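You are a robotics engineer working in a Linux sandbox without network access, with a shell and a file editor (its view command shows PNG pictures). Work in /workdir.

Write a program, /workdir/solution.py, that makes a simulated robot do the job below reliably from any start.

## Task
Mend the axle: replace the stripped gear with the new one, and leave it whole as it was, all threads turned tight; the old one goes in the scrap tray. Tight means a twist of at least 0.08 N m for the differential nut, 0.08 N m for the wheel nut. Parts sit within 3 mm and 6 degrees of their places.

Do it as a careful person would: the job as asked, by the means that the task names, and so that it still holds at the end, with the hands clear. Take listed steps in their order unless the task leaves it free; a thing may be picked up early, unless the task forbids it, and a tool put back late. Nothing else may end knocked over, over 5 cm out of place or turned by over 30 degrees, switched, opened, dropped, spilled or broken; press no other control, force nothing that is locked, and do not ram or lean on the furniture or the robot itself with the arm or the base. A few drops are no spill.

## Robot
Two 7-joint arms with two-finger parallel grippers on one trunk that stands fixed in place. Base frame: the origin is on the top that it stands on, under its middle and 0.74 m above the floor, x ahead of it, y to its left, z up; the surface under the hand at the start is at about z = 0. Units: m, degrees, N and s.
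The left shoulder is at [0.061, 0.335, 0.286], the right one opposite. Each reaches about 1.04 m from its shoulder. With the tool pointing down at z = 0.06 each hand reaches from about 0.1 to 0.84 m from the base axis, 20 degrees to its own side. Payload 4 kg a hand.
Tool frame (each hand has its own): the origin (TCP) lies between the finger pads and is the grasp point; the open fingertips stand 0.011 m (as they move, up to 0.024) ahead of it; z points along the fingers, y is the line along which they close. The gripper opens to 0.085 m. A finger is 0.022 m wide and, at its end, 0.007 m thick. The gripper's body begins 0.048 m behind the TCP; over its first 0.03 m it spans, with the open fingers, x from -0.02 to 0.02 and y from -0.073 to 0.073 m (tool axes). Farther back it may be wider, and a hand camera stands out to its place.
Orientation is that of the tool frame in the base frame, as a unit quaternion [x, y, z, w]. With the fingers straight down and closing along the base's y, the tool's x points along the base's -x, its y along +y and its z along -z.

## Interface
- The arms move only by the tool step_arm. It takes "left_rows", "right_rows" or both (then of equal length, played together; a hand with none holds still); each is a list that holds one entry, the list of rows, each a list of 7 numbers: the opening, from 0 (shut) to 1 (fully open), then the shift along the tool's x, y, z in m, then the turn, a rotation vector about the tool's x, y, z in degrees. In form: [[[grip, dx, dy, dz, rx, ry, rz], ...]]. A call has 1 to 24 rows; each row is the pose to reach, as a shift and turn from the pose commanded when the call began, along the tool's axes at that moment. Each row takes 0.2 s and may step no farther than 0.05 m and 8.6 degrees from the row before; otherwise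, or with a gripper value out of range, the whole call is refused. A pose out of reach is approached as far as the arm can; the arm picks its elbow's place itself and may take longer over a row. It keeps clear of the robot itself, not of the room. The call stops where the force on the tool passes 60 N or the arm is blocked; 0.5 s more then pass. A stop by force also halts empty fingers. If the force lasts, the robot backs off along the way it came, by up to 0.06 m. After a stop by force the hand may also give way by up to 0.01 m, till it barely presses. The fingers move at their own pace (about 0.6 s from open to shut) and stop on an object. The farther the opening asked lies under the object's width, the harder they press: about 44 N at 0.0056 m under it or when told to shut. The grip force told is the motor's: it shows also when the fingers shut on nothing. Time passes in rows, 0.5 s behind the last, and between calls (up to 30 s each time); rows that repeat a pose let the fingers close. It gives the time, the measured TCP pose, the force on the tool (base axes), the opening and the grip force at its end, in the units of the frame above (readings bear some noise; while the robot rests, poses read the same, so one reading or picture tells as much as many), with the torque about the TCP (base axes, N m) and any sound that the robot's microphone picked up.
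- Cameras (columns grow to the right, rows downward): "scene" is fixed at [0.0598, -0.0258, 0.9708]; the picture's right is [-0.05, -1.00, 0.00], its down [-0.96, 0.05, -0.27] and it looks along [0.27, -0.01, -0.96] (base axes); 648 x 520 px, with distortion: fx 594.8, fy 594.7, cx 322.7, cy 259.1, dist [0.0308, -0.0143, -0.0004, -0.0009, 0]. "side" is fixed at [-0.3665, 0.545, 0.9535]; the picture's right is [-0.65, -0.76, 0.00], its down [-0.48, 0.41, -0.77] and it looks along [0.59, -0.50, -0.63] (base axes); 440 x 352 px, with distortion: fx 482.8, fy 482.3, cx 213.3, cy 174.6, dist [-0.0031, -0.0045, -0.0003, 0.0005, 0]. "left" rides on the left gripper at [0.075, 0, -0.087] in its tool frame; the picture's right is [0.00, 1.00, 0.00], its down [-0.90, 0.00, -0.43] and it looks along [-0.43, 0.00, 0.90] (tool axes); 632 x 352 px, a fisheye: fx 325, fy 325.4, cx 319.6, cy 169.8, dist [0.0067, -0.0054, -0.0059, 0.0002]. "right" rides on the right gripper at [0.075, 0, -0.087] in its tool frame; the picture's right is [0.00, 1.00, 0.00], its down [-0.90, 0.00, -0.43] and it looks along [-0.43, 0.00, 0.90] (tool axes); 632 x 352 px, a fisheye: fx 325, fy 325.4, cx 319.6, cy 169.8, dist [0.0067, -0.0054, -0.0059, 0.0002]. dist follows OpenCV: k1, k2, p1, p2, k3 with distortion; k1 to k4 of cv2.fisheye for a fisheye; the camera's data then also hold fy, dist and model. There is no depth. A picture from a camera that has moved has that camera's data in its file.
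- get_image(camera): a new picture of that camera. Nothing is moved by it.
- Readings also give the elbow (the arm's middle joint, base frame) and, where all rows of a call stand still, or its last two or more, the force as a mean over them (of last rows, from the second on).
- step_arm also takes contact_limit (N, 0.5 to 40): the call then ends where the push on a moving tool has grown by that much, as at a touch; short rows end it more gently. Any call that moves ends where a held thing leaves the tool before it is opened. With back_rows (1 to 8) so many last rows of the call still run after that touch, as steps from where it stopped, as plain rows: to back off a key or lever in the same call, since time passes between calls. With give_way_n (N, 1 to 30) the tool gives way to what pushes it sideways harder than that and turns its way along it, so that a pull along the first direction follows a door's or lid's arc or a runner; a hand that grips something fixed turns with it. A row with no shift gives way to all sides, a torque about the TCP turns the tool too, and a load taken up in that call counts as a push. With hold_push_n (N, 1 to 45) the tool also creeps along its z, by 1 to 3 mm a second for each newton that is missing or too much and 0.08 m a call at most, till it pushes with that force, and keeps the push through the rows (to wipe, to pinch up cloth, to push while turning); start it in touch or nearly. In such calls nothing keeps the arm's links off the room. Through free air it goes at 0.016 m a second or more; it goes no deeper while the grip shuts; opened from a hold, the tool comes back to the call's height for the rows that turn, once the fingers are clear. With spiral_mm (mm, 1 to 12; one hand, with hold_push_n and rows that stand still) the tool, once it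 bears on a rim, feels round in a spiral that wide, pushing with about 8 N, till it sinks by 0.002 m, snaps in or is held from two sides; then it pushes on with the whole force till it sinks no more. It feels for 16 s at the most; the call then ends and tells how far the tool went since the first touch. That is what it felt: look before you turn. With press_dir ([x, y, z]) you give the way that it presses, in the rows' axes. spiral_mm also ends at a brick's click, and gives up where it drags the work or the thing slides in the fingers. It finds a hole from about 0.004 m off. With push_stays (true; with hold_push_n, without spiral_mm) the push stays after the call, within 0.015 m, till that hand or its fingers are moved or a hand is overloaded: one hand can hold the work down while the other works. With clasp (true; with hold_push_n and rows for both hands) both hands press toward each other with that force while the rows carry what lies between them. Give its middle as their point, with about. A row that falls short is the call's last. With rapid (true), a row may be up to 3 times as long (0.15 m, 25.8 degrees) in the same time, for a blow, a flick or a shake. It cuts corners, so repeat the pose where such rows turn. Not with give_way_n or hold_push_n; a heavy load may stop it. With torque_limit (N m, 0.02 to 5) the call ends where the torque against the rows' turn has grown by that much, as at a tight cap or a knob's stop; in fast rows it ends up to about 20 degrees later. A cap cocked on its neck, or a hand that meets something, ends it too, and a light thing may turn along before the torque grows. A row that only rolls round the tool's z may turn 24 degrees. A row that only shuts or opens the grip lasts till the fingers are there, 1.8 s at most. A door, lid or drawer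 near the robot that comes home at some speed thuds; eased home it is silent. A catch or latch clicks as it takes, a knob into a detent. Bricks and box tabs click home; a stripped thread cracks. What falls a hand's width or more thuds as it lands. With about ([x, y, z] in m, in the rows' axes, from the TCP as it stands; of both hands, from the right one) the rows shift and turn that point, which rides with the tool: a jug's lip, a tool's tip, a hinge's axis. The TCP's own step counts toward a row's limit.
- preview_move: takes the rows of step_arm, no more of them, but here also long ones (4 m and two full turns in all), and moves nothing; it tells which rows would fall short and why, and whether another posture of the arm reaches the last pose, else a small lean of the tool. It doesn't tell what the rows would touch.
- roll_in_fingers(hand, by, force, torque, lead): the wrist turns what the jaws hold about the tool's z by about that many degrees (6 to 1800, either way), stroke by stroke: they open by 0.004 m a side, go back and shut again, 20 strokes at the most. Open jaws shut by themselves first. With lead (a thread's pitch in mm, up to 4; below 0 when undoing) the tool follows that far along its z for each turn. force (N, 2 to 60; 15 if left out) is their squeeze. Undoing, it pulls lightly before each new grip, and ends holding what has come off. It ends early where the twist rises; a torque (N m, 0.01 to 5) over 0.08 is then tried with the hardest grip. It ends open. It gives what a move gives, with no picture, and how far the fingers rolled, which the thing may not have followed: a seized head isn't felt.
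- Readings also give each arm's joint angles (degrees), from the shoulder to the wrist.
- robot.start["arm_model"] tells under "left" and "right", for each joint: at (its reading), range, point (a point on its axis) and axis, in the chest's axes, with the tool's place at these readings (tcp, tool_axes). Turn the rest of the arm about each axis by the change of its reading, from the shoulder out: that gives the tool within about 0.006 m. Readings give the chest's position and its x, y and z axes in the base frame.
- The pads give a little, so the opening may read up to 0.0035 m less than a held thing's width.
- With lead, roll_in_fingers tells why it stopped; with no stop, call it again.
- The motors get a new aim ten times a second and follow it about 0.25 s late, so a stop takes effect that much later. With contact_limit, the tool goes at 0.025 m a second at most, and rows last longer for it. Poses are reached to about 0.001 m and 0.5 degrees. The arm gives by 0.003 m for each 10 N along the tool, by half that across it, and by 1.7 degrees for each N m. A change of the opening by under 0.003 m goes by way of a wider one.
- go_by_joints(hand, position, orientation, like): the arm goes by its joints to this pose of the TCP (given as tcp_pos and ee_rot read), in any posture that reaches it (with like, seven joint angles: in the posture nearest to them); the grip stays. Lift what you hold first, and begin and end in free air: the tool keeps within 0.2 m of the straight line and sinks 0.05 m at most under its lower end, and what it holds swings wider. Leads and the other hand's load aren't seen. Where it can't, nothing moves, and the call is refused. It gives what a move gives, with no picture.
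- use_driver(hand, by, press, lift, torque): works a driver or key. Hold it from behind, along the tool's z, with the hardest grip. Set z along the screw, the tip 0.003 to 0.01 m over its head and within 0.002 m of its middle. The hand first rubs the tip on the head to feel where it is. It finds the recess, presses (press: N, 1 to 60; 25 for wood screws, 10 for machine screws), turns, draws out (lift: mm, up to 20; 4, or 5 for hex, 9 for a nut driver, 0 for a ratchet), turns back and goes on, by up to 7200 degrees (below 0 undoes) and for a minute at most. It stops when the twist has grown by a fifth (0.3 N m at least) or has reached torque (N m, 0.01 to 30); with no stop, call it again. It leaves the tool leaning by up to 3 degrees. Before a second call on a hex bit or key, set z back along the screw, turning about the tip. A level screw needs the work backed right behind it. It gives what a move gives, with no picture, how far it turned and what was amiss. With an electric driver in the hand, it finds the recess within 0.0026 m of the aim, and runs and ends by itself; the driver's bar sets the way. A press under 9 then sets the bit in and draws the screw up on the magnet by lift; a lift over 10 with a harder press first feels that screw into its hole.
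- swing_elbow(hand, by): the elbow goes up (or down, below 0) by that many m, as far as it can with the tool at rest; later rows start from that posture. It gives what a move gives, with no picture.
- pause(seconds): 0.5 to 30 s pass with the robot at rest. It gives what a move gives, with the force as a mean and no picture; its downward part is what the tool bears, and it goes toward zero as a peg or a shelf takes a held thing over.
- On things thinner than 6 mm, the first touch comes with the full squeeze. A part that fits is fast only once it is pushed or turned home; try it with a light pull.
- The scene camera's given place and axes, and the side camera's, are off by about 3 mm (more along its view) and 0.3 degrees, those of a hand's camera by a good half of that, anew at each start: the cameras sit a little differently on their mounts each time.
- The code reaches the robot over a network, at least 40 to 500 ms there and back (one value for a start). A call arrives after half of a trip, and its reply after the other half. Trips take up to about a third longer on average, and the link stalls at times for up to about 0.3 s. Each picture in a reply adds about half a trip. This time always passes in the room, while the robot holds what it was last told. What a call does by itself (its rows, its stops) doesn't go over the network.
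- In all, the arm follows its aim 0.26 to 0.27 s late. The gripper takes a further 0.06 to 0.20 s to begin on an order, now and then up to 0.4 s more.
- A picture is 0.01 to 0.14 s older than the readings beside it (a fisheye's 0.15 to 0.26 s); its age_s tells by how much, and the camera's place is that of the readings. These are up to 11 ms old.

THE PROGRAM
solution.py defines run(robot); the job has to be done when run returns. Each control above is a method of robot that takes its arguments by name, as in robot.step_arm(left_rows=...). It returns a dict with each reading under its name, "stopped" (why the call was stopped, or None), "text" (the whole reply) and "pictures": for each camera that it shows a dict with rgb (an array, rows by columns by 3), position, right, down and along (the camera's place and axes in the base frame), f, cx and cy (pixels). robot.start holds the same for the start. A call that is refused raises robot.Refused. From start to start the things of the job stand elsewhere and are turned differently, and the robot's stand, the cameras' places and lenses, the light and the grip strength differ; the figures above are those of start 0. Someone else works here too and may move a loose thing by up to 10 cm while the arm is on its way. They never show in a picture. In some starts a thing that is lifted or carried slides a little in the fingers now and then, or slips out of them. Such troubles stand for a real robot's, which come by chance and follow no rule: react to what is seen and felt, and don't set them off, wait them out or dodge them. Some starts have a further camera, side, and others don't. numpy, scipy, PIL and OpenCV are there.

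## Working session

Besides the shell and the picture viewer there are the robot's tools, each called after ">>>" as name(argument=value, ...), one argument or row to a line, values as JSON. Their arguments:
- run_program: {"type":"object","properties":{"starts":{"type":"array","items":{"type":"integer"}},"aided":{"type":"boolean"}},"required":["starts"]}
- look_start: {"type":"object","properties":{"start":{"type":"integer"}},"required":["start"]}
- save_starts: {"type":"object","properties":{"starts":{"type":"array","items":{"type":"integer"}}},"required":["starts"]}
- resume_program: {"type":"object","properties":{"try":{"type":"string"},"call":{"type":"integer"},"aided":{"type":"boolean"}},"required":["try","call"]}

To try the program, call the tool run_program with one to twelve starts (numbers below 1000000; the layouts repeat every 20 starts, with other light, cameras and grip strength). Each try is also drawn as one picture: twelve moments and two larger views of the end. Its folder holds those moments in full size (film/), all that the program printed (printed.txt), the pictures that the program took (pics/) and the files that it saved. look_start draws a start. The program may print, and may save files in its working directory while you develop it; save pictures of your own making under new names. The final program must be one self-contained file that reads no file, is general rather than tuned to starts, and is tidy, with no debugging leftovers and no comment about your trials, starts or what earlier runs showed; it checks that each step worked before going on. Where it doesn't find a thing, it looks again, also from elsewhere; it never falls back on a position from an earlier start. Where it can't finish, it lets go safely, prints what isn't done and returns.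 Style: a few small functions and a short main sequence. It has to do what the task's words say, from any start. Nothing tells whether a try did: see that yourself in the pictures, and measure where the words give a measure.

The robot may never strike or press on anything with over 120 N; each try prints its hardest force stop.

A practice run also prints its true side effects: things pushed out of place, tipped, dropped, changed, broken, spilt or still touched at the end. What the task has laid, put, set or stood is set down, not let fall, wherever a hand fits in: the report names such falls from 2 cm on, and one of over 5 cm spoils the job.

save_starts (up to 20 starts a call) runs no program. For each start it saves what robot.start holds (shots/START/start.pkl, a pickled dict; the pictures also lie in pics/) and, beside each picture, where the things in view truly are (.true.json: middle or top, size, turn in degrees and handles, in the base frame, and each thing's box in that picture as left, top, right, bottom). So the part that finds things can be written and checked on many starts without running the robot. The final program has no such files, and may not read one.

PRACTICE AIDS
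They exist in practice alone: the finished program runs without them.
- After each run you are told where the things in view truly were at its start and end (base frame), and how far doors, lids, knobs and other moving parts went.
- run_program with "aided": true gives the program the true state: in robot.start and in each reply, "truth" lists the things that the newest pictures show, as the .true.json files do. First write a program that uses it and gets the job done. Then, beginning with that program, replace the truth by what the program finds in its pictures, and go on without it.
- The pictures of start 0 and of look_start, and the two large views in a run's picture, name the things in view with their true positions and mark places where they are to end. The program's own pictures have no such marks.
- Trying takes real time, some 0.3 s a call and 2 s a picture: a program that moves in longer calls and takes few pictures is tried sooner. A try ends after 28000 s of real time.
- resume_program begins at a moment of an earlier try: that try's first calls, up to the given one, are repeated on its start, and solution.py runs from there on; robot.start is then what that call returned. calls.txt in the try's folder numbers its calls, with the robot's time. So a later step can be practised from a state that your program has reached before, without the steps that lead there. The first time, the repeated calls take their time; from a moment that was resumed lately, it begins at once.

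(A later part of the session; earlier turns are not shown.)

>>> run_program(
  starts=[200,201,202,203,204,205,206,207,208,209,210,211],
)

```text
start 200: the program ran to its end; ended at 815 s after 418 calls; force stops 0; side effects: none; picture: runs/037_start200/film.png
truly, at the start (base frame, m): new gear middle [0.298, 0.155, 0.019], turned -90.0 degrees; foam wheel middle [0.283, -0.01, 0.086], turned -90.0 degrees; wheel nut middle [0.283, -0.01, 0.115], turned -90.0 degrees; stripped gear middle [0.283, -0.01, 0.056], turned -90.0 degrees; scrap tray top [0.268, -0.173, 0.006], turned 103.0 degrees; leaflet middle [0.588, -0.041, 0.133], turned -89.0 degrees; scrap tray middle [0.268, -0.173, 0.013], turned -77.0 degrees
truly, at the end (base frame, m): new gear middle [0.283, -0.01, 0.056], turned -90.0 degrees; foam wheel middle [0.283, -0.01, 0.086], turned -89.0 degrees; wheel nut middle [0.283, -0.01, 0.115], turned -70.0 degrees; stripped gear middle [0.268, -0.174, 0.01], turned -77.0 degrees; scrap tray top [0.268, -0.173, 0.006], turned 103.0 degrees; scrap tray middle [0.268, -0.173, 0.013], turned -77.0 degrees; leaflet middle [0.588, -0.041, 0.133], turned -89.0 degrees
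The axle is mended.

start 201: the program ran to its end; ended at 879 s after 433 calls; force stops 0; side effects: none; picture: runs/037_start201/film.png
truly, at the start (base frame, m): new gear middle [0.248, 0.155, 0.019], turned -90.0 degrees; foam wheel middle [0.233, -0.01, 0.086], turned -90.0 degrees; wheel nut middle [0.233, -0.01, 0.115], turned -90.0 degrees; stripped gear middle [0.233, -0.01, 0.056], turned -90.0 degrees; scrap tray top [0.339, -0.116, 0.006], turned 128.0 degrees; leaflet middle [0.539, 0.02, 0.133], turned -92.0 degrees; scrap tray middle [0.339, -0.116, 0.013], turned -52.0 degrees
truly, at the end (base frame, m): new gear middle [0.233, -0.01, 0.056], turned -91.0 degrees; foam wheel middle [0.233, -0.01, 0.086], turned -91.0 degrees; wheel nut middle [0.233, -0.01, 0.115], turned -72.0 degrees; stripped gear middle [0.339, -0.116, 0.01], turned -52.0 degrees; scrap tray top [0.339, -0.116, 0.006], turned 128.0 degrees; scrap tray middle [0.339, -0.116, 0.013], turned -52.0 degrees; leaflet middle [0.539, 0.02, 0.133], turned -92.0 degrees
The axle is mended.

start 202: the program ran to its end; ended at 846 s after 395 calls; force stops 0; side effects: none; picture: runs/037_start202/film.png
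truly, at the start (base frame, m): new gear middle [0.298, 0.155, 0.019], turned -90.0 degrees; foam wheel middle [0.283, -0.01, 0.086], turned -90.0 degrees; wheel nut middle [0.283, -0.01, 0.115], turned -90.0 degrees; stripped gear middle [0.283, -0.01, 0.056], turned -90.0 degrees; scrap tray top [0.321, -0.194, 0.006], turned 61.0 degrees; leaflet middle [0.596, -0.005, 0.133], turned -89.0 degrees; scrap tray middle [0.321, -0.194, 0.013], turned -119.0 degrees; small bearing carrier middle [0.31, 0.38, 0.008], turned -90.0 degrees; drive cup middle [0.383, 0.42, 0.015], turned -90.0 degrees
truly, at the end (base frame, m): new gear middle [0.283, -0.01, 0.056], turned -90.0 degrees; foam wheel middle [0.283, -0.01, 0.086], turned -89.0 degrees; wheel nut middle [0.283, -0.01, 0.115], turned -70.0 degrees; stripped gear middle [0.323, -0.194, 0.01], turned -119.0 degrees; scrap tray top [0.321, -0.194, 0.006], turned 61.0 degrees; scrap tray middle [0.321, -0.194, 0.013], turned -119.0 degrees; leaflet middle [0.596, -0.005, 0.133], turned -89.0 degrees
The axle is mended.

start 203: the program ran to its end; ended at 885 s after 434 calls; force stops 0; side effects: none; picture: runs/037_start203/film.png
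truly, at the start (base frame, m): new gear middle [0.148, 0.205, 0.019], turned -90.0 degrees; foam wheel middle [0.133, 0.04, 0.086], turned -90.0 degrees; wheel nut middle [0.133, 0.04, 0.115], turned -90.0 degrees; stripped gear middle [0.133, 0.04, 0.056], turned -90.0 degrees; scrap tray top [0.167, -0.138, 0.006], turned 59.0 degrees; leaflet middle [0.433, 0.013, 0.133], turned -90.0 degrees; drive cup middle [0.233, 0.47, 0.015], turned -90.0 degrees; leaflet middle [0.438, 0.66, 0.133], turned -90.0 degrees; belt pulley middle [0.233, 0.535, 0.009], turned -90.0 degrees; scrap tray middle [0.167, -0.138, 0.013], turned -121.0 degrees; small bearing carrier middle [0.16, 0.43, 0.008], turned -90.0 degrees
truly, at the end (base frame, m): new gear middle [0.133, 0.04, 0.056], turned -89.0 degrees; foam wheel middle [0.133, 0.04, 0.086], turned -90.0 degrees; wheel nut middle [0.133, 0.04, 0.115], turned -137.0 degrees; stripped gear middle [0.165, -0.137, 0.01], turned -121.0 degrees; scrap tray top [0.167, -0.138, 0.006], turned 59.0 degrees; scrap tray middle [0.167, -0.138, 0.013], turned -121.0 degrees; leaflet middle [0.433, 0.013, 0.133], turned -90.0 degrees
The axle is mended.

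start 204: the program ran to its end; ended at 916 s after 434 calls; force stops 0; side effects: none; picture: runs/037_start204/film.png
truly, at the start (base frame, m): new gear middle [0.298, 0.205, 0.019], turned -90.0 degrees; foam wheel middle [0.283, 0.04, 0.086], turned -90.0 degrees; wheel nut middle [0.283, 0.04, 0.115], turned -90.0 degrees; stripped gear middle [0.283, 0.04, 0.056], turned -90.0 degrees; scrap tray top [0.256, -0.088, 0.006], turned 76.0 degrees; leaflet middle [0.581, 0.093, 0.133], turned -90.0 degrees; scrap tray middle [0.256, -0.088, 0.013], turned -104.0 degrees; small bearing carrier middle [0.31, 0.43, 0.008], turned -90.0 degrees; drive cup middle [0.383, 0.47, 0.015], turned -90.0 degrees; small bearing carrier middle [0.31, 0.485, 0.008], turned -90.0 degrees; upper gear case middle [0.228, 0.459, 0.013], turned -90.0 degrees
truly, at the end (base frame, m): new gear middle [0.283, 0.04, 0.056], turned -89.0 degrees; foam wheel middle [0.283, 0.04, 0.086], turned -96.0 degrees; wheel nut middle [0.283, 0.04, 0.115], turned -68.0 degrees; stripped gear middle [0.256, -0.088, 0.01], turned -104.0 degrees; scrap tray top [0.256, -0.088, 0.006], turned 76.0 degrees; scrap tray middle [0.256, -0.088, 0.013], turned -104.0 degrees; leaflet middle [0.581, 0.093, 0.133], turned -90.0 degrees
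The axle is mended.

start 205: the program ran to its end; ended at 831 s after 425 calls; force stops 0; side effects: none; picture: runs/037_start205/film.png
truly, at the start (base frame, m): new gear middle [0.298, 0.205, 0.019], turned -90.0 degrees; foam wheel middle [0.283, 0.04, 0.086], turned -90.0 degrees; wheel nut middle [0.283, 0.04, 0.115], turned -90.0 degrees; stripped gear middle [0.283, 0.04, 0.056], turned -90.0 degrees; scrap tray top [0.262, -0.096, 0.006], turned 80.0 degrees; leaflet middle [0.592, 0.067, 0.133], turned -89.0 degrees; scrap tray middle [0.262, -0.096, 0.013], turned -100.0 degrees; small bearing carrier middle [0.31, 0.43, 0.008], turned -90.0 degrees; drive cup middle [0.383, 0.47, 0.015], turned -90.0 degrees; small bearing carrier middle [0.31, 0.485, 0.008], turned -90.0 degrees; upper gear case middle [0.228, 0.459, 0.013], turned -90.0 degrees
truly, at the end (base frame, m): new gear middle [0.283, 0.04, 0.056], turned -90.0 degrees; foam wheel middle [0.283, 0.04, 0.086], turned -90.0 degrees; wheel nut middle [0.283, 0.04, 0.115], turned -66.0 degrees; stripped gear middle [0.261, -0.095, 0.01], turned -100.0 degrees; scrap tray top [0.262, -0.096, 0.006], turned 80.0 degrees; scrap tray middle [0.262, -0.096, 0.013], turned -100.0 degrees; leaflet middle [0.592, 0.067, 0.133], turned -89.0 degrees
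The axle is mended.

start 206: the program ran to its end; ended at 898 s after 431 calls; force stops 0; side effects: none; picture: runs/037_start206/film.png
truly, at the start (base frame, m): new gear middle [0.248, 0.205, 0.019], turned -90.0 degrees; foam wheel middle [0.233, 0.04, 0.086], turned -90.0 degrees; wheel nut middle [0.233, 0.04, 0.115], turned -90.0 degrees; stripped gear middle [0.233, 0.04, 0.056], turned -90.0 degrees; scrap tray top [0.225, -0.096, 0.006], turned 94.0 degrees; leaflet middle [0.541, 0.03, 0.133], turned -88.0 degrees; drive cup middle [0.333, 0.47, 0.015], turned -90.0 degrees; small bearing carrier middle [0.26, 0.43, 0.008], turned -90.0 degrees; scrap tray middle [0.225, -0.096, 0.013], turned -86.0 degrees; small bearing carrier middle [0.26, 0.485, 0.008], turned -90.0 degrees; belt pulley middle [0.333, 0.535, 0.009], turned -90.0 degrees; upper gear case middle [0.178, 0.459, 0.013], turned -90.0 degrees; large bearing carrier middle [0.268, 0.54, 0.008], turned -90.0 degrees
truly, at the end (base frame, m): new gear middle [0.233, 0.04, 0.056], turned -91.0 degrees; foam wheel middle [0.234, 0.04, 0.086], turned -90.0 degrees; wheel nut middle [0.233, 0.04, 0.115], turned -76.0 degrees; stripped gear middle [0.225, -0.096, 0.01], turned -86.0 degrees; scrap tray top [0.225, -0.096, 0.006], turned 94.0 degrees; scrap tray middle [0.225, -0.096, 0.013], turned -86.0 degrees; leaflet middle [0.541, 0.03, 0.133], turned -88.0 degrees
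The axle is mended.

start 207: the program ran to its end; ended at 1026 s after 462 calls; force stops 0; side effects: none; picture: runs/037_start207/film.png
truly, at the start (base frame, m): new gear middle [0.248, 0.205, 0.019], turned -90.0 degrees; foam wheel middle [0.233, 0.04, 0.086], turned -90.0 degrees; wheel nut middle [0.233, 0.04, 0.115], turned -90.0 degrees; stripped gear middle [0.233, 0.04, 0.056], turned -90.0 degrees; scrap tray top [0.227, -0.165, 0.006], turned 108.0 degrees; leaflet middle [0.538, 0.072, 0.133], turned -90.0 degrees; scrap tray middle [0.227, -0.165, 0.013], turned -72.0 degrees; drive cup middle [0.333, 0.47, 0.015], turned -90.0 degrees; small bearing carrier middle [0.26, 0.43, 0.008], turned -90.0 degrees
truly, at the end (base frame, m): new gear middle [0.233, 0.04, 0.056], turned -90.0 degrees; foam wheel middle [0.233, 0.04, 0.086], turned -90.0 degrees; wheel nut middle [0.233, 0.04, 0.115], turned -75.0 degrees; stripped gear middle [0.224, -0.165, 0.01], turned -72.0 degrees; scrap tray top [0.227, -0.166, 0.006], turned 108.0 degrees; scrap tray middle [0.227, -0.166, 0.013], turned -72.0 degrees; leaflet middle [0.538, 0.072, 0.133], turned -90.0 degrees
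The axle is mended.

start 208: the program ran to its end; ended at 832 s after 400 calls; force stops 0; side effects: none; picture: runs/037_start208/film.png
truly, at the start (base frame, m): new gear middle [0.298, 0.155, 0.019], turned -90.0 degrees; foam wheel middle [0.283, -0.01, 0.086], turned -90.0 degrees; wheel nut middle [0.283, -0.01, 0.115], turned -90.0 degrees; stripped gear middle [0.283, -0.01, 0.056], turned -90.0 degrees; scrap tray top [0.37, -0.134, 0.006], turned 79.0 degrees; scrap tray middle [0.37, -0.134, 0.013], turned -101.0 degrees; leaflet middle [0.601, -0.026, 0.133], turned -89.0 degrees; small bearing carrier middle [0.31, 0.38, 0.008], turned -90.0 degrees; drive cup middle [0.383, 0.42, 0.015], turned -90.0 degrees; small bearing carrier middle [0.31, 0.435, 0.008], turned -90.0 degrees; upper gear case middle [0.228, 0.409, 0.013], turned -90.0 degrees; belt pulley middle [0.383, 0.485, 0.009], turned -90.0 degrees
truly, at the end (base frame, m): new gear middle [0.283, -0.01, 0.056], turned -90.0 degrees; foam wheel middle [0.283, -0.01, 0.086], turned -90.0 degrees; wheel nut middle [0.283, -0.01, 0.115], turned -72.0 degrees; stripped gear middle [0.371, -0.135, 0.01], turned -101.0 degrees; scrap tray top [0.37, -0.134, 0.006], turned 79.0 degrees; scrap tray middle [0.37, -0.134, 0.013], turned -101.0 degrees; leaflet middle [0.601, -0.026, 0.133], turned -89.0 degrees
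The axle is mended.

start 209: the program ran to its end; ended at 989 s after 409 calls; force stops 0; side effects: none; picture: runs/037_start209/film.png
truly, at the start (base frame, m): new gear middle [0.348, 0.205, 0.019], turned -90.0 degrees; foam wheel middle [0.333, 0.04, 0.086], turned -90.0 degrees; wheel nut middle [0.333, 0.04, 0.115], turned -90.0 degrees; stripped gear middle [0.333, 0.04, 0.056], turned -90.0 degrees; scrap tray top [0.419, -0.063, 0.006], turned 73.0 degrees; drive cup middle [0.433, 0.47, 0.015], turned -90.0 degrees; small bearing carrier middle [0.36, 0.43, 0.008], turned -90.0 degrees; scrap tray middle [0.419, -0.063, 0.013], turned -107.0 degrees; small bearing carrier middle [0.36, 0.485, 0.008], turned -90.0 degrees; leaflet middle [0.639, 0.068, 0.133], turned -93.0 degrees; upper gear case middle [0.278, 0.459, 0.013], turned -90.0 degrees; belt pulley middle [0.433, 0.535, 0.009], turned -90.0 degrees; large bearing carrier middle [0.368, 0.54, 0.008], turned -90.0 degrees
truly, at the end (base frame, m): foam wheel middle [0.333, 0.04, 0.086], turned -90.0 degrees; wheel nut middle [0.333, 0.04, 0.115], turned -64.0 degrees; stripped gear middle [0.418, -0.064, 0.01], turned -106.0 degrees; scrap tray top [0.419, -0.063, 0.006], turned 73.0 degrees; scrap tray middle [0.419, -0.063, 0.013], turned -107.0 degrees; leaflet middle [0.639, 0.068, 0.133], turned -93.0 degrees
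The axle is mended.

start 210: the program ran to its end; ended at 938 s after 384 calls; force stops 0; side effects: none; picture: runs/037_start210/film.png
truly, at the start (base frame, m): new gear middle [0.298, 0.155, 0.019], turned -90.0 degrees; foam wheel middle [0.283, -0.01, 0.086], turned -90.0 degrees; wheel nut middle [0.283, -0.01, 0.115], turned -90.0 degrees; stripped gear middle [0.283, -0.01, 0.056], turned -90.0 degrees; scrap tray top [0.405, -0.161, 0.006], turned 97.0 degrees; scrap tray middle [0.405, -0.161, 0.013], turned -83.0 degrees; leaflet middle [0.6, -0.025, 0.133], turned -90.0 degrees; small bearing carrier middle [0.31, 0.38, 0.008], turned -90.0 degrees; drive cup middle [0.383, 0.42, 0.015], turned -90.0 degrees; small bearing carrier middle [0.31, 0.435, 0.008], turned -90.0 degrees
truly, at the end (base frame, m): new gear middle [0.283, -0.01, 0.056], turned -90.0 degrees; foam wheel middle [0.283, -0.01, 0.086], turned -90.0 degrees; wheel nut middle [0.283, -0.01, 0.115], turned -69.0 degrees; stripped gear middle [0.404, -0.162, 0.01], turned -83.0 degrees; scrap tray top [0.405, -0.161, 0.006], turned 97.0 degrees; scrap tray middle [0.405, -0.161, 0.013], turned -83.0 degrees; leaflet middle [0.6, -0.025, 0.133], turned -90.0 degrees
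The axle is mended.

start 211: the program ran to its end; ended at 816 s after 412 calls; force stops 0; side effects: none; picture: runs/037_start211/film.png
truly, at the start (base frame, m): new gear middle [0.298, 0.155, 0.019], turned -90.0 degrees; foam wheel middle [0.283, -0.01, 0.086], turned -90.0 degrees; wheel nut middle [0.283, -0.01, 0.115], turned -90.0 degrees; stripped gear middle [0.283, -0.01, 0.056], turned -90.0 degrees; scrap tray top [0.293, -0.194, 0.006], turned 65.0 degrees; leaflet middle [0.592, -0.034, 0.133], turned -92.0 degrees; scrap tray middle [0.293, -0.194, 0.013], turned -115.0 degrees; small bearing carrier middle [0.31, 0.38, 0.008], turned -90.0 degrees; drive cup middle [0.383, 0.42, 0.015], turned -90.0 degrees; small bearing carrier middle [0.31, 0.435, 0.008], turned -90.0 degrees
truly, at the end (base frame, m): new gear middle [0.283, -0.01, 0.056], turned -89.0 degrees; foam wheel middle [0.283, -0.01, 0.086], turned -90.0 degrees; wheel nut middle [0.283, -0.01, 0.115], turned -70.0 degrees; stripped gear middle [0.294, -0.194, 0.01], turned -116.0 degrees; scrap tray top [0.293, -0.194, 0.006], turned 65.0 degrees; scrap tray middle [0.293, -0.194, 0.013], turned -115.0 degrees; leaflet middle [0.592, -0.034, 0.133], turned -92.0 degrees
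The axle is mended.
```

```bash
cd /workdir; cmp solution.py dev/final_v3.py && echo same; ls runs | tail -20; wc -l solution.py
```

```text
same
036_start168
036_start169
036_start171
036_start172
036_start173
036_start174
036_start181
036_start182
037_start200
037_start201
037_start202
037_start203
037_start204
037_start205
037_start206
037_start207
037_start208
037_start209
037_start210
037_start211
885 solution.py
```

```bash
cd /workdir; cat solution.py
```

```text
"""Mend the axle: take it apart, scrap the stripped gear, fit the new one and build it up again.

Everything is found with the hand cameras. Heights are those of the base frame, in metres; angles are in degrees.
"""
import cv2
import numpy as np
from scipy.spatial.transform import Rotation as Rot

UP = np.array([0.0, 0.0, 1.0])
STILL = np.zeros(3)
SHUT, FULL_GAP, SQUEEZE = 0.0, 0.085, 0.008
READY_X = 0.36
SHOULDER = {'left': np.array([0.061, 0.335]), 'right': np.array([0.061, -0.335])}


class Dropped(Exception):
    """The held part has left the fingers."""


class Stuck(Exception):
    """A step could not be done."""


def wrap(angle):
    return (angle + 180.0) % 360.0 - 180.0


def down(yaw=180.0, pitch=0.0):
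    """Fingers down. At yaw 180 the camera is on the far side; pitch swings the fingers toward the camera's side."""
    return Rot.from_euler('ZY', [yaw, 180.0 + pitch], degrees=True)


def yaw_of(rot):
    closing = rot.apply([0, 1, 0])
    return np.degrees(np.arctan2(-closing[0], closing[1]))


def turned(xy, angle):
    """Points in the plane, turned about the origin."""
    cos, sin = np.cos(np.radians(angle)), np.sin(np.radians(angle))
    return np.asarray(xy) @ np.array([[cos, sin], [-sin, cos]])


def apart(a, b):
    return np.linalg.norm(np.subtract(a[:2], b[:2]))


def tip_length(gap):
    """How far the fingertips stand ahead of the TCP at this opening."""
    return np.interp(gap, [0.02, 0.04, 0.05, 0.06, 0.073, 0.085], [0.0244, 0.0226, 0.0210, 0.0188, 0.0152, 0.011])


# ---------------------------------------------------------------- one arm

class Hand:
    """One arm: keeps track of the pose last commanded and turns goals into rows."""

    def __init__(self, robot, side):
        self.robot, self.side, self.sign = robot, side, np.sign(SHOULDER[side][1])
        self.load, self.offset, self.span, self.crosswise = None, STILL, 0.0, False
        self.mount, self.axle = STILL, None
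        self.read(robot.start)
        self.aim_gap = self.gap
        self.sync()

    def read(self, reply):
        self.stopped = reply['stopped']
        self.pos = np.array(reply[self.side + '_tcp_pos'])
        self.rot = Rot.from_quat(reply[self.side + '_ee_rot'])
        self.force = np.array(reply[self.side + '_force'])
        self.twist = reply[self.side + '_moment'][2]
        self.gap = reply[self.side + '_finger_gap']
        self.joints = reply[self.side + '_joint angles']

    def sync(self):
        self.aim_pos, self.aim_rot = self.pos, self.rot

    def play(self, rows, **limits):
        """Run rows of (gap, shift, turn), given in tool axes from the commanded pose."""
        listed = np.array([[np.clip(gap / FULL_GAP, 0, 1), *shift, *turn] for gap, shift, turn in rows]).tolist()
        self.read(self.robot.step_arm(**{self.side + '_rows': [listed]}, **limits))
        self.aim_gap, shift, turn = rows[-1]
        start, way = self.aim_pos, self.aim_rot.apply(shift)
        self.aim_pos, self.aim_rot = start + way, self.aim_rot * Rot.from_rotvec(turn, degrees=True)
        error = np.linalg.norm(self.pos - self.aim_pos)
        if self.stopped and "row's line" in self.stopped and np.linalg.norm(turn) < 3:
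            self.aim_pos = start + way * ((self.pos - start) @ way) / max(way @ way, 1e-12)
        elif self.stopped or error > 0.012:
            self.sync()
        elif 'hold_push_n' in limits:
            self.aim_pos[2] = self.pos[2] - 0.0003 * self.force[2]
        elif np.linalg.norm(self.force) < 2.0:
            gain = 0.3 if error < 0.003 else 0.7
            self.aim_pos = self.aim_pos + gain * (self.pos - self.aim_pos)
            self.aim_rot = Rot.from_rotvec(gain * (self.rot * self.aim_rot.inv()).as_rotvec()) * self.aim_rot
        if self.load and (self.gap < self.span - 0.005 or 'left the tool' in (self.stopped or '')):
            self.load = None
            raise Dropped()

    def free_yaw(self, pos):
        """The yaw at which the last joint is in the middle of its range."""
        dx, dy = pos[:2] - SHOULDER[self.side]
        return np.degrees(np.arctan2(dy, dx)) + 180.0

    def winding(self):
        """How far the tool is turned from free_yaw, counted through the last joint."""
        joint = -self.sign * self.joints[6]
        return joint + wrap(yaw_of(self.aim_rot) - self.free_yaw(self.aim_pos) - joint)

    def go(self, pos, rot=None, gap=None, step=0.04, **limits):
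        """Move in a straight line; a large change of yaw is rolled first, the way that the wrist allows."""
        pos = np.asarray(pos, float)
        rot = self.aim_rot if rot is None else rot
        gap = self.aim_gap if gap is None else gap
        free = self.free_yaw(pos)
        roll = free + wrap(yaw_of(rot) - free) - self.free_yaw(self.aim_pos) - self.winding()
        if abs(roll) > 50:
            self.play(roll_rows(-roll, self.aim_gap))
        for _ in range(4):
            shift = self.aim_rot.inv().apply(pos - self.aim_pos)
            turn = (self.aim_rot.inv() * rot).as_rotvec(degrees=True)
            steps = int(max(1, np.ceil(np.linalg.norm(shift) / step), np.ceil(np.linalg.norm(turn) / 8)))
            count = min(24, steps + (np.linalg.norm(shift) > 0.02 and not limits))
            shares = np.minimum(np.arange(1, count + 1) / steps, 1)
            self.play([(gap, shift * share, turn * share) for share in shares], **limits)
            if (limits and self.stopped) or (steps <= 24 and np.linalg.norm(self.pos - pos) < 0.012):
                return
            if self.stopped:
                break
        raise Stuck(f'the {self.side} hand did not get to {np.round(pos, 3)}')

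    def rise(self, z, **options):
        self.go([*self.aim_pos[:2], z], **options)

    def reach(self, pos, within=0.0008, **options):
        """Go to a pose in free air and correct till the readings are close to it."""
        for _ in range(5):
            self.go(pos, **options)
            if np.all(np.abs(self.pos - pos) < within):
                return

    def set_gap(self, gap):
        self.play([(gap, STILL, STILL)])

    def repose(self, pos, rot):
        """Go by the joints into the plain posture, with the elbow straight up."""
        free = self.free_yaw(np.asarray(pos))
        like = np.array([self.sign * (180 - free), 10, 0, 90, 0, 80, self.sign * wrap(free - yaw_of(rot))])
        self.read(self.robot.go_by_joints(hand=self.side, position=np.asarray(pos).tolist(),
                                          orientation=rot.as_quat().tolist(), like=like.tolist()))
        self.sync()
        if np.linalg.norm(self.pos - pos) > 0.02:
            raise Stuck(f'the {self.side} hand did not get to {np.round(pos, 3)}')

    def draw_back(self):
        """Straight toward the trunk, away from the wall and whatever hangs on it."""
        shift = self.aim_rot.inv().apply([min(0, READY_X - self.pos[0]), 0, 0])
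        self.play([(self.aim_gap, shift * k / 8, STILL) for k in range(1, 9)])

    def ready(self):
        """In front of the shoulder, upper arm upright: going through here keeps the elbow from swinging out."""
        self.repose([READY_X, 0.9 * SHOULDER[self.side][1], 0.36], down())

    def rest(self):
        """Fold up, high enough for the other arm to work below."""
        self.ready()
        self.repose([READY_X - 0.06, SHOULDER[self.side][1], 0.62], down(180, 40))

    def look(self):
        return View(self.robot.get_image(camera=self.side)['pictures'][self.side], self.mount)


def roll_rows(angle, gap, shift=STILL, start=STILL, pace=24.0):
    count = max(1, int(np.ceil(abs(angle) / pace)))
    return [(gap, start + shift * k / count, UP * angle * k / count) for k in range(1, count + 1)]


# ---------------------------------------------------------------- the kit

THREAD_TURN = 2160.0


class Part:
    """A round part of the axle.

    width: where it is gripped; seat: height of its underside on the axle; clear: how far the fingertips stay
    above its underside; tint: log(red / green) and log(blue / green), less the mat's; rims: (radius, height) of
    the edges that show, the top one first; lead: thread pitch. The small, tall ones may come to lie on their side;
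    they work either way up.
    """

    def __init__(self, name, width, height, bore, seat, clear, tint, rims=None, lead=0.0):
        self.name, self.width, self.height, self.bore, self.seat = name, width, height, bore, seat
        self.tint, self.lead = np.array(tint), lead
        self.rims = rims or [(width / 2, height), (width / 2, 0)]
        self.thread = lead * THREAD_TURN / 360
        self.radius = max(width / 2, self.rims[-1][0])
        self.hold = clear + tip_length(width)
        self.open = min(width + 0.018, 0.078)
        self.may_lie = self.radius < 0.01 and height > 0.008


OLD_GEAR = Part('stripped gear', 0.0493, 0.008, 0.008, 0.052, 0.0008, (0.37, -0.48))
NEW_GEAR = Part('new gear', 0.0493, 0.008, 0.008, 0.052, 0.0012, (0.26, -0.22))
HUB = Part('hub', 0.0218, 0.016, 0.008, 0.060, 0.006, (1.2, 0.86), rims=[(0.011, 0.016), (0.015, 0.003), (0.015, 0)])
BEARING = Part('thrust bearing', 0.018, 0.006, 0.008, 0.076, 0.0018, (0.29, -0.26))
SPRING = Part('spring', 0.0153, 0.011, 0.009, 0.082, 0.002, (-0.4, -0.73))
DIFF_NUT = Part('differential nut', 0.0196, 0.009, 0.008, 0.094, 0.002, (-0.48, 0.22), lead=0.00125)
WHEEL = Part('wheel', 0.0539, 0.044, 0.005, 0.064, 0.014, (0.33, -1.5), rims=[(0.02115, 0.044)])
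WHEEL_NUT = Part('wheel nut', 0.0196, 0.012, 0.005, 0.1087, 0.0025, (1.85, -0.08), lead=0.0008)
STACK = [HUB, BEARING, SPRING, DIFF_NUT, WHEEL, WHEEL_NUT]

TRAY_TINT, TRAY_SIZE = np.array([1.25, -0.22]), np.array([0.11, 0.09])
MAT_Z, TRAY_Z, TRAY_RIM, BLOCK_Z, SHAFT_TOP = 0.002, 0.006, 0.024, 0.015, 0.118
TRAVEL_Z = 0.168
STROKE, LEAN = 312.0, 55.0
FLAT, UPRIGHT = np.eye(3)[:2], Rot.identity()
BORE_POINTS = 24
FINGER_ROW = 200


# ---------------------------------------------------------------- seeing

class View:
    """A picture of a hand's camera, which sits off its given place by mount (in its own axes)."""

    def __init__(self, picture, mount):
        self.lens = picture
        self.axes = np.array([picture[key] for key in ('right', 'down', 'along')])
        self.eye = picture['position'] + mount @ self.axes
        rgb = cv2.GaussianBlur(picture['rgb'].astype(np.float32), (0, 0), 0.8)
        self.slopes = [cv2.Sobel(np.log(rgb + 14), -1, *order, ksize=1) / 2 for order in ((1, 0), (0, 1))]
        tint = np.log((rgb[..., ::2] + 6) / (rgb[..., 1:2] + 6))
        self.tint = tint - mat_tint(tint[rgb[..., 2] > 30])

    def project(self, points):
        lens = self.lens
        x, y, z = np.moveaxis((points - self.eye) @ self.axes.T, -1, 0)
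        across = np.hypot(x, y) + 1e-12
        angle = np.arctan2(across, z)
        scale = angle * np.polyval([*lens['dist'][3::-1], 1], angle ** 2) / across
        return np.stack([lens['cx'] + lens['f'] * x * scale, lens['cy'] + lens['fy'] * y * scale], -1)

    def sample(self, image, points):
        return cv2.remap(image, self.project(points).astype(np.float32), None, cv2.INTER_LINEAR)

    def likeness(self, points, tint):
        """From 0 to 1: how near the colour at a table of points is to this tint."""
        return np.exp(-4 * np.sum((self.sample(self.tint, points) - tint) ** 2, -1) / (tint @ tint))

    def sharpness(self, points, tangents):
        """The contrast across an outline; each row of points is one placing of it."""
        middle = points[len(points) // 2]
        along = self.project(middle + tangents * 0.001) - self.project(middle)
        along /= np.linalg.norm(along, axis=-1, keepdims=True) + 1e-9
        slope = self.sample(self.slopes[0], points) * along[:, 1:] - self.sample(self.slopes[1], points) * along[:, :1]
        return np.sqrt(np.linalg.norm(slope, axis=-1))

    def ray(self, point):
        """The step toward the camera, from this point, that rises by 1 m."""
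        return (self.eye - point) / (self.eye[2] - point[2])


def mat_tint(tints):
    """The mat is the bluest large thing in every picture; its tint tells the camera's colour cast."""
    blueness = tints[:, 1] - tints[:, 0]
    mat = np.median(tints[blueness > np.percentile(blueness, 75)], axis=0)
    for _ in range(3):
        mat = np.median(tints[np.linalg.norm(tints - mat, axis=1) < 0.15], axis=0)
    return mat


def grid(x_range, y_range, z, pitch):
    return np.stack(np.meshgrid(np.arange(*x_range, pitch), np.arange(*y_range, pitch), [z]), -1)[:, :, 0]


def ring(count):
    angles = np.linspace(0, 2 * np.pi, count, endpoint=False)
    return np.stack([np.cos(angles), np.sin(angles), 0 * angles], 1)


def outline(view, part, place, pose):
    """Points and tangents of the part's edges that the camera sees; those of the bore come last."""
    points, tangents, axis = [], [], pose.apply(UP)
    for radius, height, count in [(*rim, 48) for rim in part.rims] + [(part.bore / 2, part.height, BORE_POINTS)]:
        outward = pose.apply(ring(count))
        rim = place + outward * radius + axis * height
        shown = (np.sum((view.eye - rim) * outward, 1) > 0) | (height > 0)
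        points.append(rim[shown])
        tangents.append(np.cross(axis, outward[shown]))
    return np.concatenate(points), np.concatenate(tangents)


def fit(view, part, place, ways, pose=UPRIGHT):
    """Shift the part by up to once each of these ways; the best place, and how well edges and colour match there."""
    points, tangents = outline(view, part, place, pose)
    shares = [np.linspace(-1, 1, 2 * int(np.linalg.norm(way) / 0.0005) + 3) for way in ways]
    steps = np.stack(np.meshgrid(*shares), -1).reshape(-1, len(ways)) @ np.array(ways)
    best = np.zeros(3)
    for scale in (1, 1 / 5):
        shifts = best + steps * scale
        sharpness = view.sharpness(points + shifts[:, None], tangents)
        best, edges = shifts[sharpness.mean(1).argmax()], sharpness[sharpness.mean(1).argmax()]
    radius, height = part.rims[0][0], part.height * (1 if pose is UPRIGHT else 0.5)
    face = place + best + pose.apply(UP * height + ring(48) * max(0.78 * radius, radius - 0.0035))
    return place + best, np.percentile(edges[:-BORE_POINTS], 25), view.likeness(face[None], part.tint).mean()


def bore_sharpness(view, part, place):
    """How clearly the bore of a part that stands about here shows in its top."""
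    top, outward = fit(view, part, place, FLAT * 0.012)[0] + UP * part.height, ring(BORE_POINTS)
    return np.percentile(view.sharpness(top + outward[None] * part.bore / 2, np.cross(UP, outward)), 25)


def find_lying(view, part, place):
    """Where the part is and the yaw of its axis, if it lies on its side about here rather than stands."""
    dx, dy = (view.eye - place)[:2]
    matches = []
    for yaw in np.degrees(np.arctan2(dy, dx)) + np.arange(-90, 90, 12):
        pose = Rot.from_euler('ZY', [yaw, 90], degrees=True)
        end = UP * part.radius - pose.apply(UP) * part.height / 2
        seen, edge, colour = fit(view, part, place + end, FLAT * 0.006, pose)
< truncated lines 323-519 >
... else 0.04)


def search(bench, what, finder, z=0.27):
    """Look from one place after another, then with the camera turned, till the finder sees the thing."""
    for yaw in (180, 135, 225):
        for spot in bench.axle + LOOKOUTS:
            hand = bench.hand if reaches(bench.hand.side, spot) else bench.hand_for(spot)
            travel(hand, spot, yaw, FULL_GAP, z)
            found = finder(hand.look())
            if found is not None:
                return found
    raise Stuck(f'the {what} is nowhere to be seen')


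def look_at_shaft(hand, part, yaw):
    """Where the part is on the shaft, or None; looks from this yaw and, if need be, from two more."""
    for yaw in (yaw, 130, 230):
        travel(hand, hand.axle, yaw, part.open)
        place = find_on_shaft(hand.look(), part, hand.axle)
        if place is not None:
            return place
    return None


def calibrate(hand):
    """Look at the wheel from opposite sides: their mean is the axle, what is left over is the camera's offset."""
    guess = np.array([*hand.axle, WHEEL.seat])
    for windings in ((90, -90), (-60, 120), (60, -120)):
        views = []
        for winding in windings:
            hand.reach(guess + UP * 0.1, rot=down(hand.free_yaw(guess) + winding), gap=WHEEL.open, within=0.005)
            views.append(hand.look())
        seen = [measure_wheel(view, guess) for view in views]
        if all(place is not None for place in seen):
            hand.axle = np.mean(seen, 0)[:2]
            hand.mount = np.mean([view.axes @ ([*hand.axle, WHEEL.seat] - at) for view, at in zip(views, seen)], 0)
            return
    raise Stuck('the wheel is not where it showed before')


def survey(bench):
    """Find the axle with both hands' cameras, then the tray and the new gear."""
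    left, right = bench.hands['left'], bench.hands['right']
    for hand in (left, right):
        hand.draw_back()
    left.rest()
    right.axle = np.array([0.19, 0.0])
    right.repose([0.29, 0.0, 0.33], down())
    right.axle = search(bench, 'axle', lambda view: find_part(view, WHEEL, [WHEEL.seat], WORKSPACE), 0.33)[:2]
    calibrate(right)
    left.axle = right.axle
    calibrate(bench.use('left'))
    bench.places = {part: np.array([*bench.axle, part.seat]) for part in [OLD_GEAR] + STACK}
    bench.tray = search(bench, 'tray', lambda view: find_tray(view, bench.area))
    bench.places[NEW_GEAR] = search(bench, NEW_GEAR.name, lambda view: bench.find(view, NEW_GEAR))
    bench.block = bench.places[NEW_GEAR][:2]


# ---------------------------------------------------------------- taking hold

def grip(hand, part, place, lying=False):
    """From above the part, go down round it and close; whether it is in the fingers, well or askew."""
    goal = place + UP * part.hold
    least, most = (part.height, np.hypot(part.height, part.width)) if lying else (part.width, 2 * part.radius)
    hand.reach(place + UP * (part.height + 0.004 + tip_length(part.open)), gap=part.open)
    hand.go(goal, step=0.005, contact_limit=8)
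    if hand.stopped:
        if hand.pos[2] > goal[2] + 0.009:
            return False
        goal[2] = hand.pos[2] + 0.003
    hand.reach(goal)
    hand.set_gap(least - SQUEEZE)
    if not least - 0.003 < hand.gap < most + 0.0015:
        hand.set_gap(part.open)
        return False
    hand.load, hand.offset = part, hand.rot.inv().apply(place - hand.pos) * [1, 0, 0]
    hand.span, hand.crosswise = least, lying
    return True


def let_go(hand, part):
    hand.load = None
    hand.set_gap(part.open)


def feel_round(hand, press):
    """Press lightly, down (1) or up (-1), and circle till the held part slips past what it has caught on."""
    hand.play([(hand.aim_gap, STILL, STILL)] * 2, hold_push_n=8, spiral_mm=3, press_dir=[0, 0, press])


def lift_off(hand):
    """Draw the held part up and off the shaft, unless it holds fast."""
    hand.rise(hand.aim_pos[2] + 0.004, step=0.002, contact_limit=12)
    if hand.stopped and hand.load.lead:
        return False
    xy = hand.axle - hand.rot.apply(hand.offset)[:2]
    for _ in range(4):
        hand.go([*xy, max(hand.aim_pos[2], SHAFT_TOP + 0.008 + hand.load.hold)], step=0.004, contact_limit=6)
        if not hand.stopped:
            return True
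        feel_round(hand, -1)
        xy = hand.pos[:2]
    return False


def regrip(hand, nut, z, winding):
    """Open, centre on the nut, whose underside is at z, and roll to this winding of the wrist."""
    shift = hand.aim_rot.inv().apply([*hand.axle, z + nut.hold] - hand.aim_pos)
    rows = [(hand.aim_gap, shift * UP, STILL), (nut.open, shift * UP, STILL), (nut.open, shift, STILL)]
    rows += roll_rows(hand.winding() - winding, nut.open, start=shift)
    hand.load = None
    hand.play(rows + rows[-1:])


def turn(hand, nut, angle, squeeze, pull=0.0, pace=24.0, **limits):
    """Close on the nut and roll it along its thread, then pull if asked; returns the angle that the hand went."""
    before = hand.winding()
    rows = [(squeeze, STILL, STILL)] + roll_rows(angle, squeeze, UP * nut.lead * angle / 360, pace=pace)
    if pull:
        rows += [(squeeze, rows[-1][1] - UP * pull, rows[-1][2])] * 3
    hand.play(rows, **limits)
    if abs(hand.gap - nut.width) > 0.004:
        hand.load = None
        raise Dropped()
    return before - hand.winding()


def unscrew(hand, nut, z):
    """Undo the nut stroke by stroke till it follows a light pull."""
    for stroke in range(12):
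        if stroke:
            regrip(hand, nut, min(z + nut.lead * STROKE * stroke / 360, nut.seat + nut.thread + 0.001), -STROKE / 2)
        turn(hand, nut, -STROKE, SHUT, pull=0.003)
        if hand.force[2] > -2.5:
            hand.load, hand.offset = nut, STILL
            if lift_off(hand):
                return True
    return False


def take_off(hand, part, place):
    if not grip(hand, part, place):
        return False
    if unscrew(hand, part, place[2]) if part.lead else lift_off(hand):
        return True
    let_go(hand, part)
    return False


def pick_up(bench, part, place):
    """Look again from close by, since a loose part may have been moved, and take it; a lying one across its axis."""
    hand, yaw = bench.hand, best_yaw(bench, part, place)
    travel(hand, place, yaw, part.open)
    hand.go(place + UP * (part.height + 0.05), step=0.03)
    view = hand.look()
    lying = find_lying(view, part, place) if part.may_lie else None
    place, axis = lying or (confirm(view, part, place, FLAT * 0.005), None)
    if lying:
        yaw = best_yaw(bench, part, place, axis)
        travel(hand, place, yaw)
    if place is None or not grip(hand, part, place, bool(lying)):
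        bench.missed.append((part, yaw))
        return False
    hand.rise(hand.aim_pos[2] + 0.02, step=0.01)
    return True


def fetch(bench, part):
    """Find the part, first where it was last, and take it from there; whether it is in the fingers."""
    place, seen = bench.places[part], None
    hand = bench.hand_for(place)
    if apart(place, bench.axle) > 0.02:
        travel(hand, place, gap=part.open)
        view = hand.look()
        bench.refresh(view)
        seen = bench.find(view, part)
    if seen is None:
        yaw = hand.free_yaw(bench.axle) - STROKE / 2 if part.lead else 180.0
        seen = look_at_shaft(hand, part, yaw)
        if seen is not None:
            bench.places[part] = seen
            travel(hand, seen, yaw)
            return take_off(hand, part, seen)
        seen = search(bench, part.name, lambda view: bench.find(view, part))
    bench.places[part] = seen
    return apart(seen, place) < 0.02 and bench.hand_for(seen) is hand and pick_up(bench, part, seen)


# ---------------------------------------------------------------- putting down

def set_down(bench, part, place):
    """Lower the held part till it bears, let go and see that it stands; one held crosswise is tipped onto its end."""
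    hand = bench.hand
    yaw = yaw_of(hand.aim_rot)
    rot = down(yaw, LEAN if hand.crosswise else 0.0)
    goal = place + UP * part.hold - rot.apply(UP * (part.hold - part.radius)) * [1, 1, 0]
    hand.go(goal + UP * 0.018, rot, step=0.03)
    for depth in (0.004, 0.010, 0.016):
        hand.go(goal - UP * depth, step=0.002, contact_limit=3)
        if hand.stopped:
            break
    else:
        raise Stuck(f'the {part.name} met nothing to stand on')
    let_go(hand, part)
    hand.go(place + UP * (part.height + 0.06), down(yaw), step=0.03)
    seen = confirm(hand.look(), part, place, FLAT * 0.012)
    bench.places[part] = place if seen is None else seen
    return seen is not None


def park(bench, part):
    """Stand the held part on a bare place of the mat."""
    hand = bench.hand
    for _ in range(8):
        spot = free_spot(bench, part)
        travel(hand, spot, 180 - 90 * hand.sign if hand.crosswise else best_yaw(bench, part, spot))
        view = hand.look()
        if bench.refresh(view):
            continue
        if is_bare(view, spot, min(part.radius + 0.012, 0.03)):
            return set_down(bench, part, spot)
        bench.clutter.append(spot)
    raise Stuck(f'there is no bare place for the {part.name}')


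def scrap(bench, part):
    """Lay the held gear in the middle of the tray."""
    for _ in range(4):
        middle, yaw = bench.tray
        travel(bench.hand, middle, 90 + yaw % 180)
        tray = find_tray(bench.hand.look(), bench.area)
        if tray is None:
            park(bench, part)
            bench.tray = search(bench, 'tray', lambda view: find_tray(view, bench.area))
            return False
        bench.tray = tray
        if apart(tray[0], middle) < 0.005 and abs(wrap(2 * (tray[1] - yaw))) < 20:
            if not set_down(bench, part, np.array([*tray[0], TRAY_Z])):
                return False
            travel(bench.hand, tray[0], 90 + yaw % 180)
            bench.tray = find_tray(bench.hand.look(), bench.area) or tray
            return apart(bench.tray[0], bench.places[part]) < 0.025
    return False


# ---------------------------------------------------------------- building up

def held_offset(bench, part):
    """How far the held part's bore is beside the TCP, or None if the part has slid in the fingers."""
    hand = bench.hand
    offset = hand.rot.apply(hand.offset)
    expected = hand.pos + offset - UP * part.hold
    slide = fit(hand.look(), part, expected, [hand.rot.apply([0.008, 0, 0])])[0] - expected
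    if np.linalg.norm(slide) > 0.002 + 0.0007 * bench.slid.count(part):
        bench.slid.append(part)
        return None
    return (offset + slide / 2)[:2]


def slide_down(hand, part, xy):
    """Lower the held part over the shaft till it bears, a nut on its thread; feel for the hole where it catches."""
    hand.reach([*xy, SHAFT_TOP + 0.006 + part.hold], within=0.0006)
    z = part.seat + part.thread + part.hold
    for _ in range(5):
        hand.go([*xy, z - 0.004], step=0.003, contact_limit=4)
        if hand.pos[2] > z + 0.003:
            feel_round(hand, 1)
        if hand.pos[2] < z + 0.003:
            return True
        xy = hand.pos[:2]
    return False


def tighten(hand, nut, torque):
    """With the hardest grip, turn till the twist reaches this torque; then creep on, to take up any recoil."""
    regrip(hand, nut, nut.seat, 70)
    turn(hand, nut, 60, SHUT, pace=3, torque_limit=torque)
    if not hand.stopped:
        return False
    twists = []
    while len(twists) < 3 or (len(twists) < 12 and np.mean(twists[-3:]) < 0.15):
        hand.play([(SHUT, STILL, UP * (1 if twists and twists[-1] > 0.18 else 4))] * 3)
        twists.append(hand.twist)
    return True


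def screw_down(hand, nut):
    """Start the held nut on its thread and turn it tight; whether it went all the way."""
    z, soft = nut.seat + nut.thread, nut.width - 0.004
    done = turn(hand, nut, STROKE, nut.width - SQUEEZE, hold_push_n=3)
    hand.rise(hand.aim_pos[2] + 0.004, step=0.002)
    if hand.force[2] > -2.5:
        return False
    for stroke in range(14):
        regrip(hand, nut, max(nut.seat, z - nut.lead * done / 360), STROKE / 2)
        loose = THREAD_TURN - 70 - done
        if loose > 24:
            done += turn(hand, nut, min(loose, STROKE), soft, torque_limit=0.08)
        else:
            done += turn(hand, nut, 130, soft, pace=6, torque_limit=0.06)
        if (hand.stopped or done > THREAD_TURN + 130) and tighten(hand, nut, 0.13 if stroke < 11 else 0.1):
            return done > THREAD_TURN - 400
    return False


def put_on(bench, part):
    """Put the held part on the shaft, a nut screwed tight, and see that it sits in its place."""
    hand = bench.hand
    travel(hand, bench.axle, hand.free_yaw(bench.axle) + STROKE / 2 if part.lead else 180.0)
    offset = held_offset(bench, part)
    if offset is None:
        return False
    bench.places[part] = np.array([*bench.axle, part.seat])
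    placed = slide_down(hand, part, bench.axle - offset) and (not part.lead or screw_down(hand, part))
    if not placed and hand.load and lift_off(hand):
        return False
    let_go(hand, part)
    place = look_at_shaft(hand, part, yaw_of(hand.aim_rot))
    return placed and place is not None and place[2] < part.seat + 0.001


# ---------------------------------------------------------------- the job

def bring(bench, part, deliver):
    """Fetch the part and deliver it; after a miss, a crooked hold or a slip, begin again from wherever it is then."""
    for _ in range(16):
        try:
            held_well = fetch(bench, part) and not bench.hand.crosswise and bench.hand.gap < part.width + 0.0015
            if held_well and deliver(bench, part):
                return
            if bench.hand.load:
                park(bench, part)
        except Dropped:
            bench.places[part] = bench.hand.pos * [1, 1, 0]
            bench.hand.play([(part.open, STILL, STILL)] * 6)
    raise Stuck(f'too many tries with the {part.name}')


def withdraw(bench):
    """Set down what is still held, and lift the open hand clear."""
    hand = bench.hand
    hand.crosswise = False
    try:
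        if hand.load and (apart(hand.pos, hand.axle) > 0.01 or hand.pos[2] - hand.load.hold > SHAFT_TOP):
            park(bench, hand.load)
        hand.load = None
        hand.set_gap(hand.gap + 0.015)
        hand.rise(max(hand.aim_pos[2], 0.26))
    except (Stuck, Dropped, hand.robot.Refused) as trouble:
        print('The hand could not withdraw:', repr(trouble))


def run(robot):
    steps = [(part, park) for part in reversed(STACK)] + [(OLD_GEAR, scrap)]
    steps += [(part, put_on) for part in [NEW_GEAR] + STACK]
    bench = Bench(robot)
    try:
        survey(bench)
        while steps:
            bring(bench, *steps[0])
            steps.pop(0)
        print('The axle is mended.')
    except (Stuck, robot.Refused) as trouble:
        undone = [f'{deliver.__name__} the {part.name}'.replace('_', ' ') for part, deliver in steps]
        print(f'Stopped: {trouble}. Not done: {", ".join(undone)}.')
    withdraw(bench)
```

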